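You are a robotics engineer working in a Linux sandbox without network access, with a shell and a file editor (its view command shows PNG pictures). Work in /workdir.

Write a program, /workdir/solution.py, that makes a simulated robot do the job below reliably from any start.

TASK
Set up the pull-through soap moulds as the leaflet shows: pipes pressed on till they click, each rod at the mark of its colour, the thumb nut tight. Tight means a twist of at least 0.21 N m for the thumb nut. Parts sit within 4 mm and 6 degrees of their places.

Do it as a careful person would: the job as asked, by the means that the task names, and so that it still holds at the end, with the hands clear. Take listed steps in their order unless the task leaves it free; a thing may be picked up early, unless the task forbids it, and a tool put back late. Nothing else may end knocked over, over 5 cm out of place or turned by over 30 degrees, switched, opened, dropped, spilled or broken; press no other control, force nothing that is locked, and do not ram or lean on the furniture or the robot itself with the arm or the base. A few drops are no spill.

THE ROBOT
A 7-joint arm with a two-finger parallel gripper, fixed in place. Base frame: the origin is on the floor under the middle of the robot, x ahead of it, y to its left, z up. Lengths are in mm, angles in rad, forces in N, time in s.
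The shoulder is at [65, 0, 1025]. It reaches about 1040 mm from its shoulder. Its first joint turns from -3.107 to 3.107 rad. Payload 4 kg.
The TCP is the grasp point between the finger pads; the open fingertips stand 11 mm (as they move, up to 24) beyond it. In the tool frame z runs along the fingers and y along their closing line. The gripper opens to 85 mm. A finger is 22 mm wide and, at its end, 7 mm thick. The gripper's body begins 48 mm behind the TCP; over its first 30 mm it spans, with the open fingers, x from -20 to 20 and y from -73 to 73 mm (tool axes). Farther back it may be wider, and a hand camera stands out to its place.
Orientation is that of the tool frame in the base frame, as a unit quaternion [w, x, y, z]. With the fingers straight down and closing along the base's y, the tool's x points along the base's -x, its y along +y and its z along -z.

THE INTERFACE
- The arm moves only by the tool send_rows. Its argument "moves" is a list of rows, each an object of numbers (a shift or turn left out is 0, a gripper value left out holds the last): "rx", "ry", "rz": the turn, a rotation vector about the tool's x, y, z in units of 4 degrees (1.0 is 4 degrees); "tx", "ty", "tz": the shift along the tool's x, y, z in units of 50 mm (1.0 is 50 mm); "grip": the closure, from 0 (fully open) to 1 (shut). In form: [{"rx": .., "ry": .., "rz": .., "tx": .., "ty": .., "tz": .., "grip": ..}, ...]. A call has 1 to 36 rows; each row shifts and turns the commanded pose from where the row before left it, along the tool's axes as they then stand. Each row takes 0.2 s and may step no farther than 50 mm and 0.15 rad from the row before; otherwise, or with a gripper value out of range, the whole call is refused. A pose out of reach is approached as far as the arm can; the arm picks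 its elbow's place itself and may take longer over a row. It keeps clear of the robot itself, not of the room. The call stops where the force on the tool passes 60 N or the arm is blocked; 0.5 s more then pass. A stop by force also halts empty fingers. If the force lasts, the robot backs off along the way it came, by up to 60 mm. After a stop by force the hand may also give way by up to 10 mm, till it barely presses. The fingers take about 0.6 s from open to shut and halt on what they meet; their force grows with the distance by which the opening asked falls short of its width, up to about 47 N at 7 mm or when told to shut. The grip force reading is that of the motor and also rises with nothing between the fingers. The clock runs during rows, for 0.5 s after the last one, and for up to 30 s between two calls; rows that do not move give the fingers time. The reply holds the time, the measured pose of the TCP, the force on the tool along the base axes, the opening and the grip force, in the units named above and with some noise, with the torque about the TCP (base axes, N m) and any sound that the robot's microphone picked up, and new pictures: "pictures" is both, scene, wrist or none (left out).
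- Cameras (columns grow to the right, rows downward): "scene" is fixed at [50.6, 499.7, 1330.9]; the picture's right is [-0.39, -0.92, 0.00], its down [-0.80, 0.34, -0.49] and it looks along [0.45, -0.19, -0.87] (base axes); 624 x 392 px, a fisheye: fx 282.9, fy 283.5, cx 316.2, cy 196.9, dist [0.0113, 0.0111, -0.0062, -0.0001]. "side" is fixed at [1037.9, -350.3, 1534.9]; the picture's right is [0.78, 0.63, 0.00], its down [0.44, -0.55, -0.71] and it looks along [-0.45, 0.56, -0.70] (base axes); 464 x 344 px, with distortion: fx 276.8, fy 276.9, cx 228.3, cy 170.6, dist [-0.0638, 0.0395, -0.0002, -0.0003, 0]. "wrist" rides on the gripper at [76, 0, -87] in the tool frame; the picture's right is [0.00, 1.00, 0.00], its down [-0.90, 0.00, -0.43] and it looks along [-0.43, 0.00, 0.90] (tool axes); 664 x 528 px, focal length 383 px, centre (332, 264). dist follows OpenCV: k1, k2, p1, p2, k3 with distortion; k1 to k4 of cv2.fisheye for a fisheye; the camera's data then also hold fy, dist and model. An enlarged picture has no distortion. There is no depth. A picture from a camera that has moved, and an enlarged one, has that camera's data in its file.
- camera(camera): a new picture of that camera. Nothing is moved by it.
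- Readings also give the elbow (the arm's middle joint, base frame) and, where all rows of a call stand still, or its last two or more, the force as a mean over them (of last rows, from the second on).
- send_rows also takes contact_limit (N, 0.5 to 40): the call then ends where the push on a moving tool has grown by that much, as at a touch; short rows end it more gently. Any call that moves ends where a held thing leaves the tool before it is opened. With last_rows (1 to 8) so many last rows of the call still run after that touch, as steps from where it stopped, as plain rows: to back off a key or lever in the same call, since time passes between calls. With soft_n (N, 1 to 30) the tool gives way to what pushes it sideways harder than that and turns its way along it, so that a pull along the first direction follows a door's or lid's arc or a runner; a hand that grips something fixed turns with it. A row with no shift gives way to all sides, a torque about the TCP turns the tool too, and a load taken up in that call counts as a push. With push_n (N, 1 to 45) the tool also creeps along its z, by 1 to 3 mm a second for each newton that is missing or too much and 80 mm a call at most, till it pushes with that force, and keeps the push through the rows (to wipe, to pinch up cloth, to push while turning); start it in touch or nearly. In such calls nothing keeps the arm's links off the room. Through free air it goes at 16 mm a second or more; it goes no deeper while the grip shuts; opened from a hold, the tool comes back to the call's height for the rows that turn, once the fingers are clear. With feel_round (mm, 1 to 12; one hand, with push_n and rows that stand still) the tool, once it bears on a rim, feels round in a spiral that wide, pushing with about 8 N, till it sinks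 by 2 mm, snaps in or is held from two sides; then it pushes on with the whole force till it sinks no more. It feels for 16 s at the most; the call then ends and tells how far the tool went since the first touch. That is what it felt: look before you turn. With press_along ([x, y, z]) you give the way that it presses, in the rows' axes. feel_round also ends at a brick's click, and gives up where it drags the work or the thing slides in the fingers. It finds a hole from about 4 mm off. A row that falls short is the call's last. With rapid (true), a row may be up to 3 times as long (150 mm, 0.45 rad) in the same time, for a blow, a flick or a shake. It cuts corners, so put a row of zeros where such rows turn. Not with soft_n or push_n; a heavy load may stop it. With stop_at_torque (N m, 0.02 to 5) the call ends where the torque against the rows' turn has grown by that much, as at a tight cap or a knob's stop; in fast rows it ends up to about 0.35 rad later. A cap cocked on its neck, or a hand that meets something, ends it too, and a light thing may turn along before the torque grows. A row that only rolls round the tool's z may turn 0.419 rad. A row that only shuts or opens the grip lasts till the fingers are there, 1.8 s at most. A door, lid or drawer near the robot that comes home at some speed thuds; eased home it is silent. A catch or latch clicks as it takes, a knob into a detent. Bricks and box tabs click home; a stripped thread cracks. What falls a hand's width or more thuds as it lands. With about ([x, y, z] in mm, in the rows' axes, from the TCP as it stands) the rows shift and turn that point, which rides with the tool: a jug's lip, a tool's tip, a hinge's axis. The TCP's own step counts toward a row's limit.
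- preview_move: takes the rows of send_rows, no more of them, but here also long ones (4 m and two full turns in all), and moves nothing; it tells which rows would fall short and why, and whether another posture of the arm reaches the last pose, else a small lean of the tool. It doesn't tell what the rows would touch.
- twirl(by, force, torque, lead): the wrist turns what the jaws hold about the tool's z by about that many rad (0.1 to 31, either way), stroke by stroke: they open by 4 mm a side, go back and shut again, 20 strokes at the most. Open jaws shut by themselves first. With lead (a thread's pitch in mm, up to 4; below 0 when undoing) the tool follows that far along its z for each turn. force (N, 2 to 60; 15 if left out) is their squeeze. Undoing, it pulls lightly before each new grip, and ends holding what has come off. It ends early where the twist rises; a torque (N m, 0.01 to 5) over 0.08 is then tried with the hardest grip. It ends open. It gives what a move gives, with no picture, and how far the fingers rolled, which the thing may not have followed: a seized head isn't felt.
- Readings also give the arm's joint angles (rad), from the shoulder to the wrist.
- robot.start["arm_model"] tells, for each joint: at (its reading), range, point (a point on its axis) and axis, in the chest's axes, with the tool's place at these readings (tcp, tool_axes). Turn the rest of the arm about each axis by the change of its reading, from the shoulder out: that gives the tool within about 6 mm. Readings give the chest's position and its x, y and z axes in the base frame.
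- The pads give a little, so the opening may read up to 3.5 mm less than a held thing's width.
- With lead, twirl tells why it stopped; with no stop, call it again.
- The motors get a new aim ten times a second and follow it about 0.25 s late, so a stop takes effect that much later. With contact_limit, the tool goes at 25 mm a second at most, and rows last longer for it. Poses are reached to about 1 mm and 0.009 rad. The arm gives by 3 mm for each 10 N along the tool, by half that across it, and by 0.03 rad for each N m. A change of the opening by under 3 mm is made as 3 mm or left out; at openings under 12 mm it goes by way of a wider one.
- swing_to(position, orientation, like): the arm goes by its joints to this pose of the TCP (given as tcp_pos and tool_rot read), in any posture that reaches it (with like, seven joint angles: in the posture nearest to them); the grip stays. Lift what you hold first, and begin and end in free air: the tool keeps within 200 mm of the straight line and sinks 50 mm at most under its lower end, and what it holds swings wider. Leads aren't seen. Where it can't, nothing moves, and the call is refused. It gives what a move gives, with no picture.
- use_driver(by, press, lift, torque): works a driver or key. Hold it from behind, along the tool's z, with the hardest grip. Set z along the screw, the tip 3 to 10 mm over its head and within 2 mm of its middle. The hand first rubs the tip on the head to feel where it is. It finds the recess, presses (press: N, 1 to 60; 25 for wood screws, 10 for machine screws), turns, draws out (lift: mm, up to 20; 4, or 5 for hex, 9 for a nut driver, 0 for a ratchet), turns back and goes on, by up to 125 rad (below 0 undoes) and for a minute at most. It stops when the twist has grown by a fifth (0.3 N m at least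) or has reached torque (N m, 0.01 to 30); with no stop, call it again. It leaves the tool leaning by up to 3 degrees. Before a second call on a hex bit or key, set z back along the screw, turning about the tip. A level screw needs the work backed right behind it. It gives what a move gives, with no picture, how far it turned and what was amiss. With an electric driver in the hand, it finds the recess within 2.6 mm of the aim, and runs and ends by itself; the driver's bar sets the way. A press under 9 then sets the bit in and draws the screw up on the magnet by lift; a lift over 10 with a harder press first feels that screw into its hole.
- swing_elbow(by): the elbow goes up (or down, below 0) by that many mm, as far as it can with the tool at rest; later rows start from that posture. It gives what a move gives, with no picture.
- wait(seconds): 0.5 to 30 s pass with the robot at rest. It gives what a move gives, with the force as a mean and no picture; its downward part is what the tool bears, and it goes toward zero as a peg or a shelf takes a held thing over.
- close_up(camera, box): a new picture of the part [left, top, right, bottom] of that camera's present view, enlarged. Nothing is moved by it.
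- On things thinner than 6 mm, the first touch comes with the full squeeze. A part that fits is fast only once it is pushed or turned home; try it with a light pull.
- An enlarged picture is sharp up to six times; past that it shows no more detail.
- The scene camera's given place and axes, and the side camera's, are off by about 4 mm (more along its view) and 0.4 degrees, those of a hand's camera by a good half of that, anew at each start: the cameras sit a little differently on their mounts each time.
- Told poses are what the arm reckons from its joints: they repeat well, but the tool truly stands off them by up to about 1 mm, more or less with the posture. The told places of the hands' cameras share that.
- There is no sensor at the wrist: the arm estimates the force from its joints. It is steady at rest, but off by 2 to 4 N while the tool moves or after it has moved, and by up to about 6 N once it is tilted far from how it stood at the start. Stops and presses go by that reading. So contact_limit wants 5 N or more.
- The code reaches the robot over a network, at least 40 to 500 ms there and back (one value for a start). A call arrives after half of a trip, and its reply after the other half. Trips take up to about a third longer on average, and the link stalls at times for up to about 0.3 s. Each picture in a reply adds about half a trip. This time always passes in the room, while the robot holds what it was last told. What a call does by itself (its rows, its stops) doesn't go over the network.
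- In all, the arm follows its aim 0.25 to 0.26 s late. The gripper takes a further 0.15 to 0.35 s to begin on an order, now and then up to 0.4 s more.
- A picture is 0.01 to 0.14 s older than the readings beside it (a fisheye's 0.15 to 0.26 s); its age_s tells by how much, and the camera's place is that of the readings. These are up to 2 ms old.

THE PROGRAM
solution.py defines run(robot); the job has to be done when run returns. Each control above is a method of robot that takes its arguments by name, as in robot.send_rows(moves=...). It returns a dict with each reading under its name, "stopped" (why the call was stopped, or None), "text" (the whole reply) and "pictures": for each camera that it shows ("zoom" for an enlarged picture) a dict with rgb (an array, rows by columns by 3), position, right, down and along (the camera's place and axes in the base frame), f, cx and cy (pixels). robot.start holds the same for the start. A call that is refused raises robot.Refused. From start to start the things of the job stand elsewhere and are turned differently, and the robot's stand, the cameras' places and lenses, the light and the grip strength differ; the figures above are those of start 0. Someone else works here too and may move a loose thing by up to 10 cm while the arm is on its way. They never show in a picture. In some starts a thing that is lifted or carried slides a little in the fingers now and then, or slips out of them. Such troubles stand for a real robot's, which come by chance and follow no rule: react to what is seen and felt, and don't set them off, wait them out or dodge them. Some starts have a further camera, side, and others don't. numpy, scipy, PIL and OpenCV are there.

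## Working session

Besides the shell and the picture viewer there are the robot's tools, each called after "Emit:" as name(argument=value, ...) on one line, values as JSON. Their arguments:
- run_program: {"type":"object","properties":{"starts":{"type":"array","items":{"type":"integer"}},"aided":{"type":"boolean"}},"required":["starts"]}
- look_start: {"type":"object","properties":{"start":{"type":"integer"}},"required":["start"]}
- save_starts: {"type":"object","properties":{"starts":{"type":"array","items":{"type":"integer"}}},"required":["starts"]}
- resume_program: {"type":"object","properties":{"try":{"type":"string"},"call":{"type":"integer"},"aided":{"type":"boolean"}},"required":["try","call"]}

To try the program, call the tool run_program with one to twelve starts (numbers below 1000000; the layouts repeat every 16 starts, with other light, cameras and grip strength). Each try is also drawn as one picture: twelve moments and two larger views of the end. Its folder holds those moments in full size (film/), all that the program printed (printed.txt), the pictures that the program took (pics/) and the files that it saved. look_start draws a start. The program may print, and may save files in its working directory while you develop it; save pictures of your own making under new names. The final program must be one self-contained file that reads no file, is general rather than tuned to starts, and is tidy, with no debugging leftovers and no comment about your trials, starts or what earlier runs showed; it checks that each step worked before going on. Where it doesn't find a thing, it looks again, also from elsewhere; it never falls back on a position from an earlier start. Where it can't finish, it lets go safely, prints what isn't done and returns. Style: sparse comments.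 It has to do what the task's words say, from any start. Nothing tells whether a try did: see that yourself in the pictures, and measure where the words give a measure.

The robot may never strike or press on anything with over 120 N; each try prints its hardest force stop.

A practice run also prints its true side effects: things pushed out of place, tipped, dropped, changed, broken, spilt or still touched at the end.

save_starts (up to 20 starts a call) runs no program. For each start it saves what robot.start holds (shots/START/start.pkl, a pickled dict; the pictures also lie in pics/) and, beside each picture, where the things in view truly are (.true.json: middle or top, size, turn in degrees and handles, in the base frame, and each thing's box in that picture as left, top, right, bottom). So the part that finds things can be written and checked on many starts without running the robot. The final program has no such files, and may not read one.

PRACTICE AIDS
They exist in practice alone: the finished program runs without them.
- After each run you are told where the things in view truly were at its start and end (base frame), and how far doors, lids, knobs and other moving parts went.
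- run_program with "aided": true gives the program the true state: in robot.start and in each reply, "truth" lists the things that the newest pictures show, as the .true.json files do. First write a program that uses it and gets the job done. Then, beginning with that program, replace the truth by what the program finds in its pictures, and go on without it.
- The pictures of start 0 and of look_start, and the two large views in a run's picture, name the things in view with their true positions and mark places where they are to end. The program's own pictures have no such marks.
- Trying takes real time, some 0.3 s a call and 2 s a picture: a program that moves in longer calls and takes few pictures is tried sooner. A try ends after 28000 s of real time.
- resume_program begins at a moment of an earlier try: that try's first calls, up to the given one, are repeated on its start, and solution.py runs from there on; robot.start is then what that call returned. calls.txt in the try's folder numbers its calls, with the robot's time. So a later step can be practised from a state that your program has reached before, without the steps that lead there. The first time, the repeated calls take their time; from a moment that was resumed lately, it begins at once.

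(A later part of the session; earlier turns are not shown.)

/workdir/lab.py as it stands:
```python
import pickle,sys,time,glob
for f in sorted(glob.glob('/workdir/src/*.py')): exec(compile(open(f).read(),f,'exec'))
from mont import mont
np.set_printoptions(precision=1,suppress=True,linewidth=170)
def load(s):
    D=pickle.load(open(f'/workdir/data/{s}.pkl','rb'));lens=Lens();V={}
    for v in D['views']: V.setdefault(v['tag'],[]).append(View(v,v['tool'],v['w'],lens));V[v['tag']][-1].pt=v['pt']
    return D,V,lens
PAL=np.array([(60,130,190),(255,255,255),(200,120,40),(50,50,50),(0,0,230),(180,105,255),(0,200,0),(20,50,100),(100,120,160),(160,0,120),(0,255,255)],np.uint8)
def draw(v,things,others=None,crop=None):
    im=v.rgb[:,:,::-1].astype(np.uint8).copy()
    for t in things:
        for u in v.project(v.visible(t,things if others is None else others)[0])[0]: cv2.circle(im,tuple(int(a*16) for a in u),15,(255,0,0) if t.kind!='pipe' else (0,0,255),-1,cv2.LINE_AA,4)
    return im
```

```bash
cd /workdir; sed -n 100,215p src/a_shapes.py; sed -n 1,60p src/e_plan.py
```

```text
    """The frame turned about its z till its y lies level."""
    return frame @ spin("z", np.arctan2(frame[2, 1], frame[2, 0]))


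# ---------------------------------------------------------------- solids

def cylinder(radius, z0, z1, x=0.0, y=0.0):
    """A solid: middle, half sizes, turn about z, and whether it is round."""
    return [x, y, (z0 + z1) / 2, radius, radius, (z1 - z0) / 2, 0, 1]


def box(x0, x1, y0, y1, z0, z1, angle=0.0):
    middle = apply(spin("z", angle), [(x0 + x1) / 2, (y0 + y1) / 2, (z0 + z1) / 2])
    return [*middle, abs(x1 - x0) / 2, abs(y1 - y0) / 2, abs(z1 - z0) / 2, angle, 0]


def in_axes_of(solids, v):
    c, s = np.cos(solids[:, 6]), np.sin(solids[:, 6])
    return v[..., 0] * c + v[..., 1] * s, v[..., 1] * c - v[..., 0] * s, v[..., 2] + 0 * c


def distance(solids, points):
    """The least signed distance of the points from the solids."""
    if not len(points):
        return np.inf
    x, y, z = in_axes_of(solids, points[:, None] - solids[:, :3])
    is_round = solids[:, 7] > 0
    gaps = np.stack([np.where(is_round, np.hypot(x, y), abs(x)) - solids[:, 3],
                     np.where(is_round, -1e3, abs(y) - solids[:, 4]), abs(z) - solids[:, 5]])
    return float((norm(np.maximum(gaps, 0), axis=0) + np.minimum(gaps.max(0), 0)).min())


def shadowed(solids, points, eye, inset=0.5):
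    """Which points the solids hide from the eye."""
    start = in_axes_of(solids, points[:, None] - solids[:, :3])
    way = [w + 1e-9 for w in in_axes_of(solids, (eye - points)[:, None])]
    half = solids[:, 3:6].T - inset
    ends = np.sort([[(k * h - s) / w for s, w, h in zip(start, way, half)] for k in (-1, 1)], 0)
    enter, leave = ends[0].max(0), ends[1].min(0)
    a, b = way[0] ** 2 + way[1] ** 2, start[0] * way[0] + start[1] * way[1]
    root = np.sqrt(np.maximum(b * b - a * (start[0] ** 2 + start[1] ** 2 - half[0] ** 2), 0))
    is_round = solids[:, 7] > 0
    enter = np.where(is_round, np.maximum(enter, (-b - root) / a), enter)
    leave = np.where(is_round, np.minimum(leave, (-b + root) / a), leave)
    return (np.maximum(enter, 0) < np.minimum(leave, 1)).any(1)


def skin(solids, step=8.0):
    """Points spread over the surfaces of the solids."""
    out = []
    for *middle, hx, hy, hz, angle, is_round in solids:
        xs, ys, zs = (np.linspace(-h, h, int(2 * h / step) + 2) for h in (hx, hy, hz))
        grid = np.stack(np.meshgrid(xs, ys, zs), -1).reshape(-1, 3)
        if is_round:
            ring = hx * heading(np.linspace(0, 2 * np.pi, int(8 * hx / step) + 5)[:-1])
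            caps = grid[(abs(grid[:, 2]) == hz) & (norm(grid[:, :2], axis=1) < hx)]
            grid = np.vstack([caps] + [ring + UP * z for z in zs])
        else:
            grid = grid[(abs(grid) == (hx, hy, hz)).any(1)]
        out.append(apply(shift(*middle) @ spin("z", angle), grid))
    return np.vstack(out)


SOLIDS = {kind: np.array(solids, float) for kind, solids in {
    "stand": [cylinder(106, 0, SOCKET_FLOOR), cylinder(8, SOCKET_FLOOR, SHOULDER_Z),
              cylinder(4, SHOULDER_Z, STUD_TOP), cylinder(106, SOCKET_FLOOR, STAND_TOP)],
    "bung": [cylinder(28, 0, 18), cylinder(24.7, 18, 27), cylinder(22, 27, 30)],
    "pipe": [cylinder(28, 0, 120)],
    "rod": [cylinder(24, 0, 4), cylinder(2.5, 4, 104), cylinder(6, 104, 145), cylinder(3, 145, 149)],
    "yoke": [box(0, 92, -12, 12, 0, 12, a) for a in THIRDS],
    "nut": [cylinder(9, 0, 7), cylinder(16, 7, 20)],
    "leaflet": [box(-210, 210, 0.577 * z - 6, 190, z, z + 33) for z in range(0, 264, 33)],
}.items()}
SKINS = {kind: skin(solids, 24 if kind == "leaflet" else 8) for kind, solids in SOLIDS.items()}

WIDTHS = {"bung": 56.0, "pipe": 56.0, "rod": 12.0, "yoke": 24.0, "nut": 33.0}
STEM = 5.0
LENGTHS = {kind: points[:, 2].max() for kind, points in SKINS.items()}


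@dataclass(eq=False)
class Thing:
    kind: str
    frame: np.ndarray
    colour: str = ""
    fitted: tuple = ()
    lost: bool = False
    sought: bool = False
    steady: bool = False
    clicked: bool = False
    score: float = 0.0
    failures: int = 0

    @property
    def name(self):
        return f"{self.colour} {self.kind}".strip()

    @property
    def middle(self):
        return apply(self.frame, UP * (30 if self.kind == "stand" else LENGTHS[self.kind] / 2))

    def at(self, frame):
        return Thing(self.kind, frame, self.colour)

    def cloud(self):
        return apply(self.frame, SKINS[self.kind])


# ---------------------------------------------------------------- the hand

FULL_OPEN = 85.0


def fingertip(opening):
    """How far the fingertips stand beyond the TCP."""
    return np.sqrt(57.15 ** 2 - (opening / 2 - 6) ** 2) - 32.6


# ---------------------------------------------------------------- choosing grips

PLAY = 13.0
BACK_OFF = 80.0
DRAG = 70.0
SPARE = 2.0
COMFORTABLE = 3.0

# Holds, the best first: pitch of the fingers against the axis, height on the axis, depth of the tips past that.
HOLDS = {
    "bung": [(p, 14.5, 4) for p in (0, 12, 24)] + [(p, 10, d) for p in (45, 60, 90, 135, 120) for d in (6, 0)]
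            + [(p, 10, 2) for p in (180, 160)],
    "pipe": [(p, 104, 12) for p in (0, 8, 16)] + [(p, 94, 12) for p in (45, 35, 55, 70, 90, 110, 125)]
            + [(p, z, d) for d in (12, 7, 4) for p in (90, 75, 105) for z in (60, 88, 108)],
    "rod": [(p, 128, 14) for p in (0, 10, 20, 30)] + [(p, 118, d) for p in (52, 45, 62) for d in (10, 5)]
           + [(p, z, d) for p in (52, 62, 97, 75, 115, 130) for z, d in ((72, 4), (50, 6), (35, 4))],
    "yoke": [(p, 6, 4) for p in (0, 8, 20, 35)],
    "nut": [(p, 14, d) for p in (0, 15, 30, 45, 60, 90, 120, 135) for d in (6, 3, 0)]
           + [(150, z, 0) for z in (13, 12, 11)] + [(p, 12, 3) for p in (180, 160)],
}
RAISING_HOLDS = {"bung": (45, 10, 6), "pipe": (45, 94, 12), "rod": (52, 72, 4), "yoke": (35, 6, 4), "nut": (45, 14, 3)}
FITTING_PITCH = {"bung": 7, "pipe": 10, "rod": 35, "yoke": 10, "nut": 7}
RAISING_PITCH = 66

# Where a part ends on the stand: off the middle, up, and how far above that it first meets something.
SEATS = {"bung": (SOCKET_RING, SOCKET_FLOOR, 6), "pipe": (SOCKET_RING, 36, 12), "rod": (SOCKET_RING, 48, 108),
         "yoke": (0, 156, 41), "nut": (0, 168, 15)}


def hold(kind, pitch, height, depth):
    """The part's poses in the hand, with the camera on either side; on a stem it has to face the disc."""
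    width = width_at(kind, height)
    hand = (shift(22 * (kind == "yoke"), 0, height) @ spin("y", np.radians(pitch)) @ spin("x", np.pi)
            @ shift(z=depth - fingertip(width)))
    return [inv(hand @ spin("z", a)) for a in ((0,) if width == STEM and pitch < RAISING_PITCH else (np.pi, 0))]


def width_at(kind, height):
    return STEM if kind == "rod" and height < 100 else WIDTHS[kind]


def width_in(kind, in_hand):
    return width_at(kind, apply(inv(in_hand), UP * 18)[2])


def pitch_of(in_hand):
    return 180 - tilt(in_hand)


def likenesses(kind, frame):
    """Frames in which the part looks the same."""
    if kind == "yoke":
        return [frame @ spin("z", a) for a in THIRDS]
    return [squared(frame) @ spin("z", a) for a in np.radians(np.arange(0, 360, 10))]


def nearest_like(kind, goal, frame):
    if kind == "yoke":
```

```bash
cd /workdir; cat src/d_eyes.py
```

```text
# ---------------------------------------------------------------- looking

DOUBTFUL, SURE, CERTAIN, PLAIN = 0.3, 0.47, 0.58, 0.66
SWEEPS = ((500, 26, 20), (560, 40, 30), (380, 15, 10), (850, 45, 20))


def marks_match(frame, marks, views):
    return sum(hue_share(views, apply(frame @ spin("z", a), MARK_POINTS), (c,)) for a, c in zip(THIRDS, marks))


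class Eyes:
    """Takes pictures with the hand camera and keeps the room up to date."""

    def __init__(self, arm):
        self.arm, self.room, self.lens = arm, arm.room, Lens()
        picture = arm.robot.camera(camera="wrist")["pictures"]["wrist"]
        self.mount = inv(arm.tool) @ camera_of(picture)
        self.focal, self.size = picture["f"], np.array(picture["rgb"].shape[1::-1])
        self.marks = None

    def look(self, points=None):
        """A picture, enlarged round the points if there are any."""
        arm, size = self.arm, self.size
        if points is None:
            picture = arm.robot.camera(camera="wrist")["pictures"]["wrist"]
        else:
            local = apply(inv(arm.tool @ self.mount @ self.lens.error), points)
            pixels = local[:, :2] / np.maximum(local[:, 2:], 1) * self.focal + size / 2
            low, high = np.clip(pixels.min(0) - 25, 0, size), np.clip(pixels.max(0) + 25, 0, size)
            half = size * max(((high - low) / size).max(), 0.3) / 2
            middle = np.clip((low + high) / 2, half, size - half)
            frame = np.r_[middle - half, middle + half].round().astype(int).tolist()
            picture = arm.robot.close_up(camera="wrist", box=frame)["pictures"]["zoom"]
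        view = View(picture, arm.tool, arm.opening, self.lens)
        for thing in (self.room.leaflet, arm.held):
            if thing and not thing.lost:
                view.cover(thing.cloud())
        return view

    def face(self, point, away, lean, roll=0):
        """Aims the camera at the point, past what the hand holds, as nearly as the arm can; tells whether it could."""
        arm = self.arm
        sight = self.mount @ spin("y", 0.42 if arm.held else 0)
        options = itertools.product((0, -30, 30, -60, 60), (0, 12, -12, 24), (0, -35, 35), (0, 15, -15, 30))
        for turn, more, rolled, nearer in sorted(options, key=lambda o: norm(np.divide(o, (30, 12, 35, 13)))):
            tool = hand_pose(point, bearing(point) + np.radians(turn), lean + more, roll + rolled)
            tool = shift(*(point - apply(tool @ sight, UP * away * (1 - nearer / 100)))) @ tool
            if self.room.posture(tool) is not None and arm.passable([tool], self.room.obstacles([arm.held]), 25):
                try:
                    arm.hover(tool)
                    arm.go(tool)
                    return True
                except NoWay:
                    continue
        return False

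    def look_round(self, point, away):
        """Slanting views of the point from three sides."""
        return [self.look() for lean, roll in ((0, 0), (30, 80), (30, -80)) if self.face(point, away, lean, roll)]

    def sweep(self, radius, lean, first):
        """Pictures along an arc, to both sides as far as the bench goes."""
        foot = np.r_[SHOULDER[:2], self.room.level]
        views = []
        for start, step in ((first, 20), (first - 20, -20)):
            for azimuth in range(start, 111 if step > 0 else -91, step):
                if not self.face(foot + radius * heading(np.radians(azimuth)), 490, lean):
                    continue
                views.append(self.look())
                ahead = np.outer(np.arange(250, 900, 20), heading(np.radians(azimuth + step))).reshape(-1, 3)
                if azimuth * step > 0 and hue_share(views, foot + ahead, ("wood",)) < 0.05:
                    break
        return views

    def place(self, thing, frame, views):
        """Notes where a thing is; what is fitted to the stand goes with the stand."""
        if thing is self.room.stand and self.marks:
            turns = [frame @ spin("z", a) for a in THIRDS]
            frame = max(turns, key=lambda f: marks_match(f, self.marks, views)) if thing.lost else frame
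            frame = shift(z=self.room.level - frame[2, 3]) @ frame
            for part in self.room.parts:
                if part.fitted:
                    part.frame = frame @ inv(thing.frame) @ part.frame
        thing.frame, thing.lost = frame, False

    def find(self, like, views, spots, hints=(), propped=False):
        """Searches the views for the lost things of that sort; those in doubt get a closer look."""
        room = self.room
        lost = [t for t in (room.stand, room.leaflet, *room.parts) if t.lost and t.name == like.name]
        if not views:
            return
        if like.kind in WIDTHS:
            spots = spots[norm((spots - SHOULDER)[:, :2], axis=1) < FARTHEST]
        if not room.stand.lost:
            spots = np.vstack([spots, spots[norm((spots - room.stand.middle)[:, :2], axis=1) < 95] + 20 * UP])
        for _ in range(2):
            seen = len(views)
            matches = lost and search(like.kind, like.colour, views, spots, room.things, len(lost), hints, propped)
            for match in matches:
                if DOUBTFUL < match.score < CERTAIN and like.kind in WIDTHS:
                    closer = self.look_round(match.middle, 360)
                    if not closer:
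                        continue
                    views += closer
                    fit(match, closer, room.things)
                    match.score = merit_of(match, closer, room.things)
                if match.score > SURE:
                    self.place(lost.pop(0), match.frame, views)
            if len(views) == seen:
                break

    def survey(self):
        room = self.room
        views = []
        for sweep in SWEEPS:
            views += self.sweep(*sweep)
            if not views:
                continue
            room.spots = bench_spots(views, room.level)
            self.find(room.leaflet, views, room.spots[::3])
            if not room.leaflet.lost:
                for view in views:
                    view.cover(room.leaflet.cloud())
            self.find(room.stand, views, room.spots)
            if room.stand.lost:
                continue
            if not self.marks:
                self.map_bench(views)
                room.unknown = room.unknown if room.leaflet.lost else 170.0
                self.calibrate(views)
            self.map_bench(views)
            for part in {t.name: t for t in room.parts}.values():
                self.find(part, views, room.spots)
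            if not any(t.lost for t in (room.leaflet, *room.parts)):
                break
        if room.stand.lost:
            raise Trouble("the stand is not in sight")
        room.unknown = 0.0

    def map_bench(self, views):
        """Bare wood, flat things, the front edge, and walls along the other three."""
        room = self.room
        room.spots[:, 2] = room.level
        spots = room.spots[(room.spots[:, :2] % 8 == 0).all(1)]
        room.bare = spots[hue_share(views, spots[:, None], ("wood",)) > 0.5]
        room.flats = np.array([box(x - 7, x + 7, y - 7, y + 7, z - 20, z + height)
                               for height, hue in ((BOARD, "blue"), (22, "purple"))
                               for x, y, z in spots[hue_share(views, spots[:, None], (hue,)) > 0.6]]).reshape(-1, 8)
        corners = cv2.boxPoints(cv2.minAreaRect(spots[:, :2].astype(np.float32)))
        middles = (corners + np.roll(corners, 1, 0)) / 2
        inward = unit(corners.mean(0) - middles)
        edges = np.c_[inward, (inward * middles).sum(1)]
        front = np.argmin(edges @ (*SHOULDER[:2], -1))
        room.front, room.walls = edges[front], np.delete(edges, front, 0)

    def calibrate(self, views):
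        """Fits the camera's true place on the hand to the stand seen from all round, and reads its marks."""
        stand = self.room.stand
        views = views[:]
        for lean, roll in ((0, -110), (25, -90), (25, 0), (40, 0), (25, 90), (0, 110)):
            if self.face(stand.middle + UP * 20, 370, lean, roll):
                views.append(self.look(stand.cloud()))
        results = []
        for depth in (0, -5, 5):
            self.lens.error = shift(z=depth)
            trial = stand.at(shift(z=-depth) @ stand.frame)
            support, _ = refine(trial, views, slack=FLAT, reaches=(6, 5, 4, 3, 2, 1.5, 1, 1), lens=self.lens)
            results.append((support, trial, self.lens.error))
        _, best, self.lens.error = max(results, key=lambda r: r[0])
        marks = max(itertools.permutations(COLOURS), key=lambda marks: marks_match(best.frame, marks, views))
        if best.score < SURE or marks_match(best.frame, marks, views) < 2:
            self.lens.error, stand.lost = np.eye(4), True
            raise Trouble("the stand could not be measured")
        stand.frame, self.room.level, self.marks = best.frame, best.frame[2, 3], marks

    def recognise(self, thing, frame, views, slack):
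        """The thing as the views show it near that frame, if they do; within the slack if that will do."""
        others = self.room.others(thing)
        trial = thing.at(levelled(frame) if tilt(frame) < 4 else frame)
        count = fit(trial, views, others, slack)
        if thing.kind != "stand":
            free = thing.at(frame)
            free_count = fit(free, views, others)
            if trial.score < 0.9 * free.score:
                trial, count = free, free_count
        if count > 25 and trial.score > (SURE if hue_match(trial, views, others) > 0.4 else PLAIN):
            return trial

    def confirm(self, thing):
        """Measures afresh where the thing is. One that doesn't show counts as lost, unless just found there."""
        views = [self.look()]
        seen = self.recognise(thing, thing.frame, views, SLIDING)
        trusted, thing.steady = thing.steady, False
        if seen:
            self.place(thing, seen.frame, views)
        elif not trusted:
            thing.lost = True
            raise Trouble(f"the {thing.name} is not where it was")

    def has_left(self, thing, view):
        """Whether the view plainly shows the thing's place without it."""
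        others, eye = self.room.others(thing), view.camera[:3, 3]
        in_view = len(view.visible(thing, others)[0]) / len(outline(thing.kind, thing.frame, eye)[0])
        if in_view < (0.3 if thing.kind == "stand" else 0.6) or norm(thing.middle - eye) > 520:
            return False
        trial = thing.at(thing.frame)
        refine(trial, [view], others, FLAT)
        return trial.score * (0.5 + hue_match(trial, [view], others)) < 0.5

    def review(self, things):
        """Marks those of the things as lost that the camera sees to have been moved."""
        view = self.look()
        moved = [t for t in things if not t.steady and self.has_left(t, view)]
        for thing in moved[:1] if self.room.stand in moved else moved:
            thing.lost = True
            self.room.stand.lost |= bool(thing.fitted)
        if moved:
            raise Trouble(f"the {moved[0].name} is not where it was")

    def seek(self, thing, hints, thorough):
        """Looks for a lost thing, first about its last place and then all over the bench."""
        room, before = self.room, thing.middle
        last = np.r_[before[:2], room.level]
        room.unknown = max(LENGTHS[t.kind] for t in (room.stand, *room.parts) if t.lost) + 20
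        try:
            views = self.look_round(last + UP * (90 if hints else 30), 440) if thing.frame[2, 3] else []
            near = room.spots[norm(room.spots - last, axis=1) < 250]
            self.find(thing, views, near, [thing.frame, *hints])
            for sweep in SWEEPS if thorough else SWEEPS[:1]:
                if thing.lost:
                    views += self.sweep(*sweep)
                    if sweep is SWEEPS[-1]:
                        room.spots = bench_spots(views, room.level)
                        self.map_bench(views)
                    self.find(thing, views, room.spots)
                    self.find(thing, views, near, propped=True)
        finally:
            room.unknown = 0.0
        thing.sought = thing.lost
        thing.steady = norm(thing.middle - before) < 5

    def in_fingers(self):
        """Measures how the held thing sits in the hand; tells whether it could be made out."""
        arm, thing = self.arm, self.arm.held
        view = self.look(thing.cloud())
        pads = shift(z=fingertip(arm.opening) - 8)
        slack, others = (6, 0.5, 6, 1, 10, 1), self.room.others(thing)

        def tried(in_hand, thorough):
            trial = thing.at(arm.tool @ in_hand)
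            if thorough:
                fit(trial, [view], others, slack, arm.tool @ pads)
            else:
                refine(trial, [view], others, slack, arm.tool @ pads, (4, 2))
            return trial

        best = tried(arm.in_hand, True)
        for xs, zs, angles, enough in (([0], [0], (-12, -6, 6, 12), 0.8),
                                       ((-5, 0, 5), (-4, 3, 10), range(-30, 31, 6), 0.6)):
            if best.score < enough:
                slid = [tried(pads @ shift(x, 0, z) @ spin("y", np.radians(a)) @ inv(pads) @ arm.in_hand, False)
                        for x in xs for z in zs for a in angles]
                slid = sorted(slid, key=lambda t: -t.score)[:len(xs) + 1]
                rival = max((tried(inv(arm.tool) @ t.frame, True) for t in slid), key=lambda t: t.score)
                best = rival if rival.score > 1.03 * best.score else best
        thing.score = best.score
        if best.score > SURE:
            arm.in_hand, thing.frame = inv(arm.tool) @ best.frame, best.frame
        return best.score > SURE
```

```bash
cd /workdir; cat sv.py | head -60; echo ------; cat st.py | head -40; echo -----; cat dev.py | head -80; cat mk.sh
```

```text
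from lab import *
def getview(run,n):
    d=pickle.load(open(glob.glob(f'/workdir/runs/{run}*')[0]+f'/view{n:03d}.pkl','rb'));lens=Lens();lens.error=d['error'];lens.woods=list(d['woods'])
    pic=dict(d['pic']);pic['rgb']=cv2.imdecode(pic['rgb'],1);v=View(pic,d['tool'],d['w'],lens);T=[Thing(*t) for t in d['things']]
    held=None
    if d['held'] is not None: held=T[d['held']];held.frame=d['tool']@d['in_hand']
    return v,T,held,pic
if __name__=='__main__':
    ims=[]
    for n in map(int,sys.argv[4:]):
        v,T,h,pic=getview(sys.argv[1],n);v.rgb=pic['rgb'];im=draw(v,[t for t in T if t.kind!='leaflet' and norm(t.middle-v.tool[:3,3])<450],T) if sys.argv[3][-1]!='r' else pic['rgb'][:,:,::-1].copy()
        cv2.putText(im,str(n),(5,25),0,.8,(0,255,255),2);ims.append(im)
    mont(ims,int(sys.argv[2]),'v/a.png',False,float(sys.argv[3].strip('r')))
------
"""Offline helper: load a saved state of a run into the current source."""
import sys, glob, pickle, os
os.environ['OMP_NUM_THREADS']='1'
src = ''.join(open(f).read() for f in sorted(glob.glob('/workdir/src/*.py')))
exec(compile(src, 'src', 'exec'))
np.set_printoptions(precision=2, suppress=True, linewidth=170)
def load(run, name):
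    d = pickle.load(open(glob.glob(f'/workdir/runs/{run}*')[0] + f'/state_{name}.pkl', 'rb'))
    job = Job.__new__(Job); r = job.room = Room(); a = job.arm = Arm.__new__(Arm); a.room = r
    e = job.eyes = Eyes.__new__(Eyes); e.arm, e.room, e.lens = a, r, Lens(); job.planner = Planner(r)
    vars(r).update(d['room']); al = [Thing(**t) for t in d['things']]; r.stand, r.leaflet, *r.parts = al
    vars(e.lens).update(d['lens']); e.marks = d['marks']; a.aim = d['aim']; a.tool = a.aim.copy(); a.in_hand = d['in_hand']; a.held = None if d['held'] is None else al[d['held']]
    a.joints, a.opening = d['joints'], d['opening']
    if 'front' not in d['room']:
        spots = r.spots[(r.spots[:, :2] % 8 == 0).all(1)]
        corners = cv2.boxPoints(cv2.minAreaRect(spots[:, :2].astype(np.float32)))
        middles = (corners + np.roll(corners, 1, 0)) / 2
        inward = unit(corners.mean(0) - middles)
        edges = np.c_[inward, (inward * middles).sum(1)]
        front = np.argmin(edges @ (*SHOULDER[:2], -1))
        r.front, r.walls = edges[front], np.delete(edges, front, 0)
    return job
def load_view(run, n, lens=None):
    d = pickle.load(open(glob.glob(f'/workdir/runs/{run}*')[0] + f'/view{n:03d}.pkl', 'rb'))
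    lens = lens or Lens(); lens.error = d['error']; lens.woods = list(d['woods'])
    pic = dict(d['pic']); pic['rgb'] = cv2.imdecode(pic['rgb'], 1)
    return View(pic, d['tool'], d['w'], lens), d
-----


# ==== dev hooks
import pickle, time, traceback, builtins, glob, os
np.set_printoptions(precision=1, suppress=True, linewidth=170)
TRUTH = [None]; LOG = open('log.txt', 'w'); NV = [0]; T0 = time.time(); ARM = [None]
def log(*a):
    LOG.write('%6.1f ' % (ARM[0].reply['t'] if ARM[0] else 0) + ' '.join(('%.2f' % x if isinstance(x, (float, np.floating)) else str(x)) for x in a) + '\n'); LOG.flush()
def true_of(x):
    T = TRUTH[0]
    if not T or x.lost: return ''
    T = T['things'] if isinstance(T, dict) else T
    c = apply(x.frame, UP * LENGTHS[x.kind] / 2)
    T = [t for t in T if x.kind in t['name'] and x.colour in t['name'] and 'board' not in t['name'] and (x.kind != 'pipe' or t['name'] == 'clear pipe')]
    if not T: return ''
    t = min(T, key=lambda t: norm(c - t['centre']))
    return f" err{c - t['centre']} T{t['tilt']}"
def brief(x):
    if isinstance(x, Thing): return f'<{x.name}{" LOST" * x.lost} {x.middle} t{tilt(x.frame):.1f} s{x.score:.2f}{true_of(x)}>'
    if isinstance(x, np.ndarray): return str(x[:3, 3]) if x.shape == (4, 4) else str(x) if x.size < 8 else '..'
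    if isinstance(x, View): return f'v{x.number}'
    if isinstance(x, (list, tuple)):
        if len(x) > 3 and isinstance(x[0], View): return f'v{x[0].number}-{x[-1].number}'
        return '[' + ' '.join(brief(y) for y in x[:10]) + ']'
    if isinstance(x, dict): return f"tcp {np.array(x['tcp_pos'])} F {np.array(x['wrist_force'])}" if 'tcp_pos' in x else '{}'
    if isinstance(x, (float, np.floating)): return '%.2f' % x
    return str(x)[:40]
def trace(cls, *names, n_args=9):
    for n in names:
        def make(n, f):
            def g(self, *a, **k):
                try: r = f(self, *a, **k)
                except Trouble as e:
                    log('!!', n, brief(a[:n_args]), f'v{NV[0]-1}'); raise
                log(n, brief(a[:n_args]), '->', brief(r), f'v{NV[0]-1}'); return r
            return g
        setattr(cls, n, make(n, getattr(cls, n)))
_note = Arm.note
def note(self, r):
    ARM[0] = self
    try: _note(self, r)
    finally:
        extra = {k: r[k] for k in r if k not in ('stopped', 'text', 't', 'tcp_pos', 'tool_rot', 'wrist_force', 'wrist_torque', 'grip_width', 'grasp_force', 'joint angles', 'elbow', 'pictures', 'truth', 'arm_model', 'chest position', 'chest axes', 'mean force') and not k.startswith(('joints allow', 'stopped'))}
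        if r.get('stopped') or extra or 'out of reach' in r['text']: log('   reply', (r.get('stopped') or '').replace('the force on the tool changed by as much as was asked', 'touch').split('; the commanded')[0], extra, 'tcp', self.tool[:3, 3], 'F', np.array(r['wrist_force']), 'w', self.opening, 'REACH' if 'out of reach' in r['text'] else '')
        open('replies.txt', 'a').write(r['text'] + '\n\n')
    return r
Arm.note = note
_vinit = View.__init__
def vinit(self, picture, tool, opening, lens):
    _vinit(self, picture, tool, opening, lens); self.number = NV[0]; NV[0] += 1
    a = ARM[0]; T = a.room.things
    pic = dict(picture); pic['rgb'] = cv2.imencode('.png', picture['rgb'], [cv2.IMWRITE_PNG_COMPRESSION, 1])[1]
    pickle.dump(dict(truth=TRUTH[0], pic=pic, tool=tool, w=opening, error=lens.error, woods=lens.woods, things=[(t.kind, t.frame, t.colour, t.fitted) for t in T], held=T.index(a.held) if a.held in T else None, in_hand=a.in_hand), open(f'view{self.number:03d}.pkl', 'wb'))
View.__init__ = vinit
trace(Eyes, 'seek', 'place', n_args=1)
trace(Eyes, 'recognise', n_args=0)
trace(Arm, 'push', 'twirl')
trace(Job, 'set_down', 'put_away', 'lower', 'check_seat', 'drag')
_pick = Job.pick
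def pick(self, thing, tool, in_hand):
    log('PICK', brief(thing), 'pitch', pitch_of(in_hand), 'w', width_in(thing.kind, in_hand), 'lean', 180 - tilt(tool), 'ytilt', tool[2, 1]); return _pick(self, thing, tool, in_hand)
Job.pick = pick
_search = search
def search(*a):
    r = _search(*a); log('search', a[0], a[1], brief(a[2]), brief(r)); return r
_inf = Eyes.in_fingers
def inf(self):
    a = self.arm; old = a.in_hand.copy(); r = _inf(self); c = UP * LENGTHS[a.held.kind] / 2
    log('in_fingers', f'v{NV[0]-1}', brief(a.held), 'd', apply(a.in_hand, c) - apply(old, c), 'rot', np.degrees(np.cross(old[:3, 2], a.in_hand[:3, 2])), 'w', a.opening); return r
Eyes.in_fingers = inf
_cal = Eyes.calibrate
def cal(self, views):
    _cal(self, views); log('calibrated', self.lens.error[:3, 3], np.degrees(rotvec(self.lens.error[:3, :3])).round(2).tolist(), 'level', self.room.level, self.marks)
Eyes.calibrate = cal

class Proxy:
    def __init__(s, r): s._r = r; s.n = 0
    def __getattr__(s, k):
        f = getattr(s._r, k)
        if k in ('start', 'Refused'): return f
#!/bin/bash
# mk.sh [extra files]: concatenates src/*.py and the extras into solution.py
cd /workdir; cat src/*.py "$@" > solution.py
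```

```bash
cd /workdir; cat src/c_vision.py
```

```text
# ---------------------------------------------------------------- how the parts look

def ring(radius, z, x=0.0, span=np.pi, least=10):
    """Points along an edge, each with the edge's direction."""
    count = int(np.clip(span * radius / 2, least, 60))
    angles = np.linspace(-span, span, 2 * count + 1)[1::2]
    return np.c_[radius * heading(angles) + (x, 0, z), heading(angles + np.pi / 2)]


def stroke(a, b, step=5.0):
    points = np.linspace(a, b, max(int(norm(np.subtract(b, a)) / step), 2) + 2)[1:-1]
    return np.c_[points, np.tile(unit(np.subtract(b, a)), (len(points), 1))]


def thrice(*edges):
    rows = np.vstack(edges)
    return np.vstack([apply(spin("z", a), rows.reshape(-1, 3)).reshape(rows.shape) for a in THIRDS])


def yoke_arm(z):
    path = [(8, 12, z), (84.5, 12, z), (92, 4.5, z), (92, -4.5, z), (84.5, -12, z), (8, -12, z)]
    return np.vstack([stroke(a, b) for a, b in zip(path, path[1:])])


MARK_SPAN = np.radians(36)
MARK_POINTS = 98 * heading(np.linspace(-0.5, 0.5, 5)) + UP * STAND_TOP
SHEET = [(-210, 148.5, 262), (-210, 0, 5), (210, 0, 5), (210, 148.5, 262)]
EDGES = {kind: np.vstack(edges) for kind, edges in {
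    "stand": [ring(106, STAND_TOP), ring(106, 0), ring(8, SHOULDER_Z), ring(3, STUD_TOP),
              thrice(ring(30.5, STAND_TOP, SOCKET_RING)[::2], ring(28.5, 22, SOCKET_RING)[::2],
                     ring(91, STAND_TOP, span=MARK_SPAN)[::2],
                     *(stroke(91 * heading(a) + UP * STAND_TOP, 105 * heading(a) + UP * STAND_TOP, 2.5)
                       for a in (-MARK_SPAN, MARK_SPAN)))],
    "bung": [ring(22, 30), ring(24.7, 27)[::2], ring(28, 18), ring(28, 1)],
    "pipe": [ring(r, z) for r in (24.7, 28) for z in (0, 120)] + [ring(28, 4), ring(28, 116)],
    "rod": [ring(24, 0), ring(24, 4), ring(6, 104), ring(3.5, 149)],
    "yoke": [ring(6, 12), thrice(yoke_arm(0), yoke_arm(12), ring(9, 12, SOCKET_RING))],
    "nut": [ring(15.9, 20, least=42), ring(15.9, 7, least=42), ring(4.4, 20, least=20), ring(4.4, 0), ring(9, 0)],
    "leaflet": [stroke(SHEET[k - 1], SHEET[k], 10) for k in range(4)],
}.items()}
TUBES = {"stand": [(8, 40, SHOULDER_Z), (4, SHOULDER_Z, 181)], "bung": [(28, 1, 18)],
         "pipe": [(27.6, 4, 116)], "rod": [(2.5, 10, 104), (6, 104, 145)], "nut": [(16, 7, 20)]}

# Red over green, green over blue and brightness, as logs against the bench's wood; then the spreads.
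HUES = [("wood", 0, 0, -0.1, 0.09, 0.12, 0.45), ("white", -0.2, -0.33, 0.3, 0.08, 0.1, 0.35),
        ("blue", -0.34, -0.43, -0.15, 0.08, 0.1, 0.35), ("dark", -0.21, -0.35, -0.85, 0.08, 0.1, 0.35),
        ("red", 0.75, -0.26, -0.5, 0.2, 0.12, 0.5), ("pink", 0.55, -0.64, -0.1, 0.18, 0.14, 0.5),
        ("green", -0.62, 0.45, -0.45, 0.2, 0.22, 0.5), ("brown", 0.14, -0.14, -0.85, 0.11, 0.12, 0.3),
        ("brown", 0.02, -0.25, -0.35, 0.06, 0.06, 0.25), ("purple", 0.03, -0.81, -0.2, 0.14, 0.16, 0.5),
        ("clear", -0.2, -0.2, -0.25, 0.07, 0.07, 0.2)]
UNSEEN = len(HUES)


def paint(kind, colour):
    """Groups of points on a thing with the hues expected there; the first point is its anchor."""
    def axis(*zs):
        return np.outer(zs, UP)
    return {
        "stand": [(np.vstack([UP * STAND_TOP, ring(80, STAND_TOP)[::7, :3]]), ("white", "dark", "blue", "clear")),
                  *((apply(spin("z", a), MARK_POINTS), COLOURS) for a in THIRDS)],
        "bung": [(np.vstack([axis(24), ring(17, 24)[::4, :3]]), ("white", "clear"))],
        "pipe": [(axis(60, 15, 30, 45, 75, 90, 105), ("blue", "white", "clear"))],
        "rod": [(axis(125, 112, 138), (colour,)), (np.vstack([ring(r, 2)[::4, :3] for r in (9, 20.5)]), (colour,))],
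        "yoke": [(thrice([(10, 0, 12), (30, 0, 12), (42, 0, 12), (78, 0, 12)]), ("dark",))],
        "nut": [(np.vstack([axis(11), ring(11, 14)[::3, :3]]), ("red",))],
        "leaflet": [(np.array([(x, 3, 10) for x in (0, -200, 200)]), ("white",)),
                    (stroke((-200, -14, 0), (200, -14, 0), 50)[:, :3], ("wood",)),
                    (np.array([(x, 3 + y, 10 + 1.73 * y) for x in (-204, -100, 100, 204) for y in (0, 30)]),
                     ("white",)),
                    (np.array([(x, y, 0) for x in (-236, -222, 222, 236) for y in (0, 15)]), ("wood",))],
    }[kind]


# The ways a thing comes to rest: tilt, height of its anchor over the bench, step and period of its turn.
RESTS = {
    "stand": [(0, STAND_TOP, 8, 120)],
    "bung": [(0, 28, 1, 1), (180, 10, 1, 1), (90, 30, 20, 360)],
    "pipe": [(0, 65, 1, 1), (90, 31, 9, 180)],
    "rod": [(0, 130, 1, 1), (97, 9, 4, 360), (86, 31, 4, 360)],
    "yoke": [(0, 30, 4, 120), (0, 16, 4, 120)],
    "nut": [(0, 16, 1, 1), (35, 14, 45, 360), (180, 12, 1, 1), (90, 18, 30, 360)],
    "leaflet": [(0, 10, 2, 360)],
}
LEANS = {"bung": (22, 45, 68, 112, 135, 158), "pipe": (13, 26, 39, 52, 65, 78),
         "rod": (*range(9, 80, 9), 106, 115, 124), "nut": (60, 120, 150)}
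SPANS = {kind: norm(points - Thing(kind, np.eye(4)).middle, axis=1).max() for kind, points in SKINS.items()}


def opaque(kind):
    """The stand's top layer is left out, for its sockets' sake."""
    return SOLIDS[kind][:3] if kind == "stand" else SOLIDS[kind]


def through_bore(points, eye):
    """Which points of a pipe's far inner rim show through its near end."""
    near = np.clip(eye[2], 0, LENGTHS["pipe"])
    share = (near - points[:, 2:]) / (eye[2] - points[:, 2:] + 1e-9)
    crossing = points + share * (eye - points)
    return (norm(crossing[:, :2], axis=1) < 23.5) & (norm(points[:, :2], axis=1) < 25)


def outline(kind, frame, eye):
    """The points and directions of those edges that face the eye."""
    eye = apply(inv(frame), eye)
    edges = [EDGES[kind]]
    for radius, z0, z1 in TUBES.get(kind, []):
        if norm(eye[:2]) > radius + 25:
            for side in (-1, 1):
                foot = radius * heading(np.arctan2(eye[1], eye[0]) + side * np.arccos(radius / norm(eye[:2])))
                edges.append(stroke(foot + UP * z0, foot + UP * z1, 3.0))
    edges = np.vstack(edges)
    if kind != "leaflet":
        seen = ~shadowed(opaque(kind), edges[:, :3], eye)
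        edges = edges[seen | through_bore(edges[:, :3], eye) if kind == "pipe" else seen]
    return apply(frame, edges[:, :3]), edges[:, 3:] @ frame[:3, :3].T


# ---------------------------------------------------------------- pictures

class Lens:
    """What the pictures of the hand camera share: its error of place, and the wood's colour."""

    def __init__(self):
        self.error = np.eye(4)
        self.woods = []


def camera_of(picture):
    axes = np.c_[picture["right"], picture["down"], picture["along"]]
    return pose(Rotation.from_matrix(axes).as_matrix(), picture["position"])


class View:
    def __init__(self, picture, tool, opening, lens):
        self.told, self.tool, self.opening, self.lens = camera_of(picture), tool, opening, lens
        self.focal = picture["f"]
        self.centre = np.array([picture["cx"], picture["cy"]]) - 0.5
        self.rgb = cv2.GaussianBlur(picture["rgb"].astype(np.float32), (0, 0), 0.7 * (self.focal / 383) ** 0.4)
        self.size = np.array(self.rgb.shape[1::-1])
        dx, dy = (cv2.Sobel(self.rgb, -1, *order, scale=1 / 8) for order in ((1, 0), (0, 1)))
        xx, yy, xy = (dx * dx).sum(2), (dy * dy).sum(2), (dx * dy).sum(2)
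        self.grain = np.sqrt(np.median(xx + yy)) + 0.1
        field = np.dstack([xx - yy, 2 * xy]) / (xx + yy + (3 * self.grain) ** 2)[..., None]
        self.edges = cv2.GaussianBlur(field, (0, 0), 1.6 * self.focal / 383)
        self.labels = self.sort_hues()
        for corners in hand_corners(opening)[:8]:
            self.cover(apply(tool, corners))

    def sort_hues(self):
        log = np.log(cv2.GaussianBlur(self.rgb, (0, 0), 0.7) + 4)
        hue = np.dstack([log[..., 0] - log[..., 1], log[..., 1] - log[..., 2], log.mean(2)])
        woody = (abs(hue - (0.27, 0.5, 5.0)) < (0.17, 0.3, 1.0)).all(2)
        if woody.mean() > 0.1 or not self.lens.woods:
            self.lens.woods.append(np.median(hue[woody], 0) if woody.any() else np.array([0.25, 0.37, 4.8]))
        hue -= np.r_[np.median(self.lens.woods, 0)[:2], self.lens.woods[-1][2]].astype(np.float32)
        table = np.array([row[1:] for row in HUES], np.float32)
        return np.argmin([(((hue - row[:3]) / row[3:]) ** 2).sum(2) for row in table], 0).astype(np.uint8)

    @property
    def camera(self):
        return self.told @ self.lens.error

    def project(self, points):
        """Pixels, and the points in the camera's frame."""
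        local = apply(inv(self.camera), points)
        return local[..., :2] / np.maximum(local[..., 2:], 1) * self.focal + self.centre, local

    def cover(self, points):
        pixels, local = self.project(points)
        if (local[:, 2] > 15).sum() > 2:
            cv2.fillConvexPoly(self.labels, cv2.convexHull(pixels[local[:, 2] > 15].astype(np.int32)), UNSEEN)

    def cells(self, points):
        """Row, column and hue under each point."""
        pixels = np.rint(self.project(points)[0]).astype(int)
        inside = np.clip(pixels, 0, self.size - 1)
        row, column = inside[..., 1], inside[..., 0]
        return row, column, np.where((pixels == inside).all(-1), self.labels[row, column], UNSEEN)

    def normals(self, points, directions):
        along = unit(self.project(points + directions)[0] - self.project(points)[0])
        return along[:, ::-1] * (1, -1)

    def unhidden(self, points, thing, others):
        """Which points of the thing lie in the picture with nothing before them."""
        pixels, local = self.project(points)
        keep = ((pixels > 3) & (pixels < self.size - 4)).all(1) & (local[:, 2] > 15)
        way = np.linspace(self.camera[:3, 3], thing.middle, 12)
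        screens = [(opaque(t.kind), t.frame) for t in others if t is not thing
                   and norm(way - t.middle, axis=1).min() < SPANS[t.kind] + SPANS[thing.kind] + 10]
        for solids, frame in [(hand_solids(self.opening)[:9], self.tool), *screens]:
            into = inv(frame)
            keep[keep] = ~shadowed(solids, apply(into, points[keep]), apply(into, self.camera[:3, 3]))
        return keep

    def visible(self, thing, others, unlike=None):
        """The thing's edges that show, but for those that look like edges of another; a rod's show through its pipe."""
        if thing.kind == "rod":
            others = [t for t in others if t.kind != "pipe" or norm((t.middle - thing.middle)[:2]) > 20]
        points, directions = outline(thing.kind, thing.frame, self.camera[:3, 3])
        keep = self.unhidden(points, thing, others)
        if unlike:
            rims, along = outline(unlike.kind, unlike.frame, self.camera[:3, 3])
            rims = self.project(np.vstack([rims + k * along for k in range(-4, 5)]))[0]
            pixels, local = self.project(points)
            keep &= norm(pixels[:, None] - rims, axis=2).min(1) * local[:, 2] / self.focal > 1.6
        return points[keep], directions[keep]

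    def measure(self, points, directions, reach):
        """Per point: how far the nearest clear edge is off (mm), its strength, and the edge's normal."""
        pixels, local = self.project(points)
        normals, scale = self.normals(points, directions), self.focal / local[:, 2:]
        width = np.maximum(reach * scale, 1.5)
        steps = np.arange(-int(2 * width.max()) - 4, int(2 * width.max()) + 5) / 2
        grid = (pixels[:, None] + steps[:, None] * normals[:, None]).astype(np.float32)
        slide = normals[:, None, ::-1].astype(np.float32) * np.float32((1, -1))
        profile = sum(cv2.remap(self.rgb, grid + k * slide, None, cv2.INTER_CUBIC,
                                borderMode=cv2.BORDER_REPLICATE) for k in (-1.2, 0, 1.2)) / 3
        slope = norm(profile[:, 2:] - profile[:, :-2], axis=2) / self.grain
        before, here, after = slope[:, :-2], slope[:, 1:-1], slope[:, 2:]
        steps = steps[2:-2]
        merit = np.sqrt(here) * np.exp(-(steps / width) ** 2)
        merit *= (here >= before) & (here > after) & (abs(steps) <= width)
        pick = np.arange(len(points)), merit.argmax(1)
        bend = np.minimum(before[pick] - 2 * here[pick] + after[pick], -1e-6)
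        offset = steps[pick[1]] + np.clip((before[pick] - after[pick]) / bend / 4, -0.25, 0.25)
        strength = (merit[pick] > 0) * here[pick] ** 2 / (here[pick] ** 2 + 6)
        across = np.c_[normals, -(normals * local[:, :2]).sum(1) / local[:, 2]]
        return offset / scale[:, 0], strength, across, local


# ---------------------------------------------------------------- fitting and finding

FREE = (30, 30, 6, 8, 8, 30)
FLAT = (30, 30, 3, 0.02, 0.02, 30)
SLIDING = (30, 30, 0.02, 0.02, 0.02, 30)


def refine(thing, views, others=(), slack=FREE, about=None, reaches=(5, 4, 3, 2, 1.5, 1, 1), lens=None, unlike=None):
    """Fits the thing's edges to the pictures and scores the fit.

    slack: how far it may shift (mm) and turn (degrees) in the frame `about`.
    With a lens, the camera's error of place is fitted too.
    """
    about = shift(*thing.middle) if about is None else about
    spread = np.r_[slack, [3, 3, 4, 0.3, 0.3, 0.3] if lens else []]
    spread = spread * np.resize([1, 1, 1, *np.radians([1, 1, 1])], len(spread))
    moved = np.zeros(len(spread))
    for reach in reaches:
        matrix, pull = np.diag(spread ** -2.0), -moved / spread ** 2
        support = count = 0
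        for view in views:
            points, directions = view.visible(thing, others, unlike)
            if len(points) < 6:
                continue
            offset, strength, across, local = view.measure(points, directions, reach)
            normal = across @ (about[:3, :3].T @ view.camera[:3, :3]).T
            rows = np.c_[normal, np.cross(apply(inv(about), points), normal), -across, -np.cross(local, across)]
            rows = rows[:, :len(spread)]
            noise = np.hypot(0.3, 0.5 * local[:, 2] / view.focal)
            weight = strength / (1 + (offset / np.maximum(noise, reach / 3)) ** 2) / noise ** 2 / 4
            matrix += rows.T * weight @ rows
            pull += rows.T * weight @ offset
            support += (strength / (1 + (offset / noise / 1.5) ** 4)).sum()
            count += len(points)
        step = np.linalg.solve(matrix, pull)
        moved += step
        thing.frame = about @ pose(turn_of(step[3:6]), step[:3]) @ inv(about) @ thing.frame
        if lens:
            lens.error = lens.error @ pose(turn_of(step[9:]), step[6:9])
    thing.score = support / (count + 10)
    return support, count


def fit(thing, views, others=(), slack=FREE, about=None):
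    """Refines from several beginnings, since a rim's two edges are easily mixed up."""
    others = [t for t in others if t is not thing]
    support, count = refine(thing, views, others, slack, about)
    ways = [] if slack is SLIDING else [thing.frame[:3, 2], unit(views[-1].camera[:3, 3] - thing.middle)]
    if about is None and thing.score < 0.62:
        ways += [(1.5, 0, 0), (0, 1.5, 0)]
    for way in np.array(ways):
        for trial in [thing.at(shift(*(jog * way)) @ thing.frame) for jog in (-4, 4)]:
            result = refine(trial, views, others, slack, about, (2, 1.5, 1, 1) if norm(way) < 1.1 else (4, 3, 2, 1, 1))
            if result[0] > 1.03 * support:
                (support, count), thing.frame, thing.score = result, trial.frame, trial.score
    return count


def hue_share(views, points, hues):
    """The share of the sightings of the points (last axis but one) that show these hues."""
    wanted = np.array([row[0] in hues for row in HUES] + [False])
    hits = seen = 0
    for view in views:
        labels = view.cells(points)[2]
        hits, seen = hits + wanted[labels].sum(-1), seen + (labels != UNSEEN).sum(-1)
    return hits / (seen + 0.01)


def hue_match(thing, views, others):
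    """How well the colours agree, as far as they show; a pipe seen end on shows none."""
    views = [v for v in views
             if thing.kind != "pipe" or abs(unit(thing.middle - v.camera[:3, 3]) @ thing.frame[:3, 2]) < 0.88]
    shares = []
    for points, hues in paint(thing.kind, thing.colour):
        points = apply(thing.frame, points)
        labels = [label for v in views for label in v.cells(points[v.unhidden(points, thing, others)])[2]
                  if label != UNSEEN]
        if labels:
            shares.append(np.mean([HUES[label][0] in hues for label in labels]))
    return np.mean(shares) if shares else 0.85


def merit_of(thing, views, others):
    """The score of a fitted thing with its colours weighed in; an empty socket's edges don't make a bung."""
    trial = thing.at(thing.frame)
    trial.score = thing.score
    for stand in others:
        if (thing.kind, stand.kind) == ("bung", "stand") and norm(thing.middle - stand.middle) < 90:
            refine(trial, views, others, reaches=(1,), unlike=stand)
    return trial.score * hue_match(thing, views, others)


def edge_match(kind, frame, shifts, views):
    total = count = 0
    for view in views:
        if (view.cells(frame[:3, 3] + shifts[0] + UP * np.array([[0], [60]]))[2] == UNSEEN).all():
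            continue
        points, directions = (a[::3] for a in outline(kind, frame, view.camera[:3, 3] - shifts[0]))
        x, y = view.normals(points + shifts[0], directions).T
        row, column, labels = view.cells(points + shifts[:, None])
        fits = (view.edges[row, column] * np.c_[x * x - y * y, 2 * x * y]).sum(-1)
        total, count = total + (fits * (labels != UNSEEN)).sum(1), count + (labels != UNSEEN).sum(1)
    return total / (count + 15) + np.zeros(len(shifts))


def propped_rests(kind, anchor):
    """The ways a thing may rest with one end on the bench and the other against something."""
    for lean in LEANS.get(kind, ()):
        points = apply(spin("x", np.radians(lean)), SKINS[kind] - anchor)
        yield lean, 3 - points[:, 2].min(), 600 / abs(points[:, 1]).max(), 360


def resting_guesses(kind, colour, views, spots, count, propped):
    """Rough frames of such a thing at rest over some of the spots, for each way of resting the best few."""
    groups = paint(kind, colour)
    (anchor, *_), hues = groups[0]
    for lean, height, step, period in propped_rests(kind, anchor) if propped else RESTS[kind]:
        places = spots + UP * height
        places = places[hue_share(views, places[:, None], hues) > 0.4]
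        guesses = []
        for turn in np.radians(np.arange(0, period, step)):
            frame = spin("z", turn) @ spin("x", np.radians(lean)) @ shift(*-anchor)
            left, match = places, np.ones(len(places))
            for points, hues_there in groups:
                match = match * hue_share(views, apply(frame, points) + left[:, None], hues_there) ** (1 / len(groups))
                good = match > (0.4 if kind == "pipe" else 0.6)
                left, match = left[good], match[good]
            tiles = np.floor(left / (64, 64, 16)) @ (1, 1e3, 1e6)
            for tile in np.unique(tiles):
                here = left[tiles == tile]
                scores = edge_match(kind, frame, here, views) * match[tiles == tile]
                guesses.append((scores.max(), shift(*here[scores.argmax()]) @ frame))
        yield from (frame for _, frame in sorted(guesses, key=lambda g: -g[0])[:count])


def search(kind, colour, views, spots, others, wanted=1, hints=(), propped=False):
    """The best matches for such a thing, at rest over the spots or near the hinted frames."""
    slack = FLAT if kind in ("stand", "leaflet") else FREE
    guesses = [(frame, [t for t in others if t.kind == kind]) for frame in hints]
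    tries = 2 if propped else 4 * wanted + 2
    guesses += [(frame, others) for frame in resting_guesses(kind, colour, views, spots, tries, propped)]
    matches = []
    for frame, rivals in guesses:
        thing = Thing(kind, frame, colour)
        count = refine(thing, views, others, slack)[1]
        if thing.score > 0.3:
            count = fit(thing, views, others, slack)
        thing.score = merit_of(thing, views, others)
        matches.append((thing.score ** 2 * count, thing, rivals))
    chosen = []
    for _, thing, rivals in sorted(matches, key=lambda m: -m[0]):
        if len(chosen) < wanted and not any(overlap(thing, t) for t in [*rivals, *chosen]):
            chosen.append(thing)
    return chosen


def overlap(a, b):
    core = a.middle + 0.7 * (a.cloud() - a.middle)
    return distance(opaque(b.kind), apply(inv(b.frame), core)) < -1.5


def bench_spots(views, level):
    """A grid over the outline of the wood that the pictures show."""
    grid = np.mgrid[-400:1150:4, -1100:1100:4].transpose(1, 2, 0)
    spots = np.dstack([grid, np.full(grid.shape[:2], level)])
    wood = hue_share(views, spots[:, :, None], ("wood",)) > 0.3
    wood = cv2.morphologyEx(wood.astype(np.uint8), cv2.MORPH_OPEN, np.ones((7, 7)))
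    if not wood.any():
        raise Trouble("the bench is not in sight")
    cv2.fillConvexPoly(wood, cv2.convexHull(cv2.findNonZero(wood)), 1)
    return spots[wood > 0]
```

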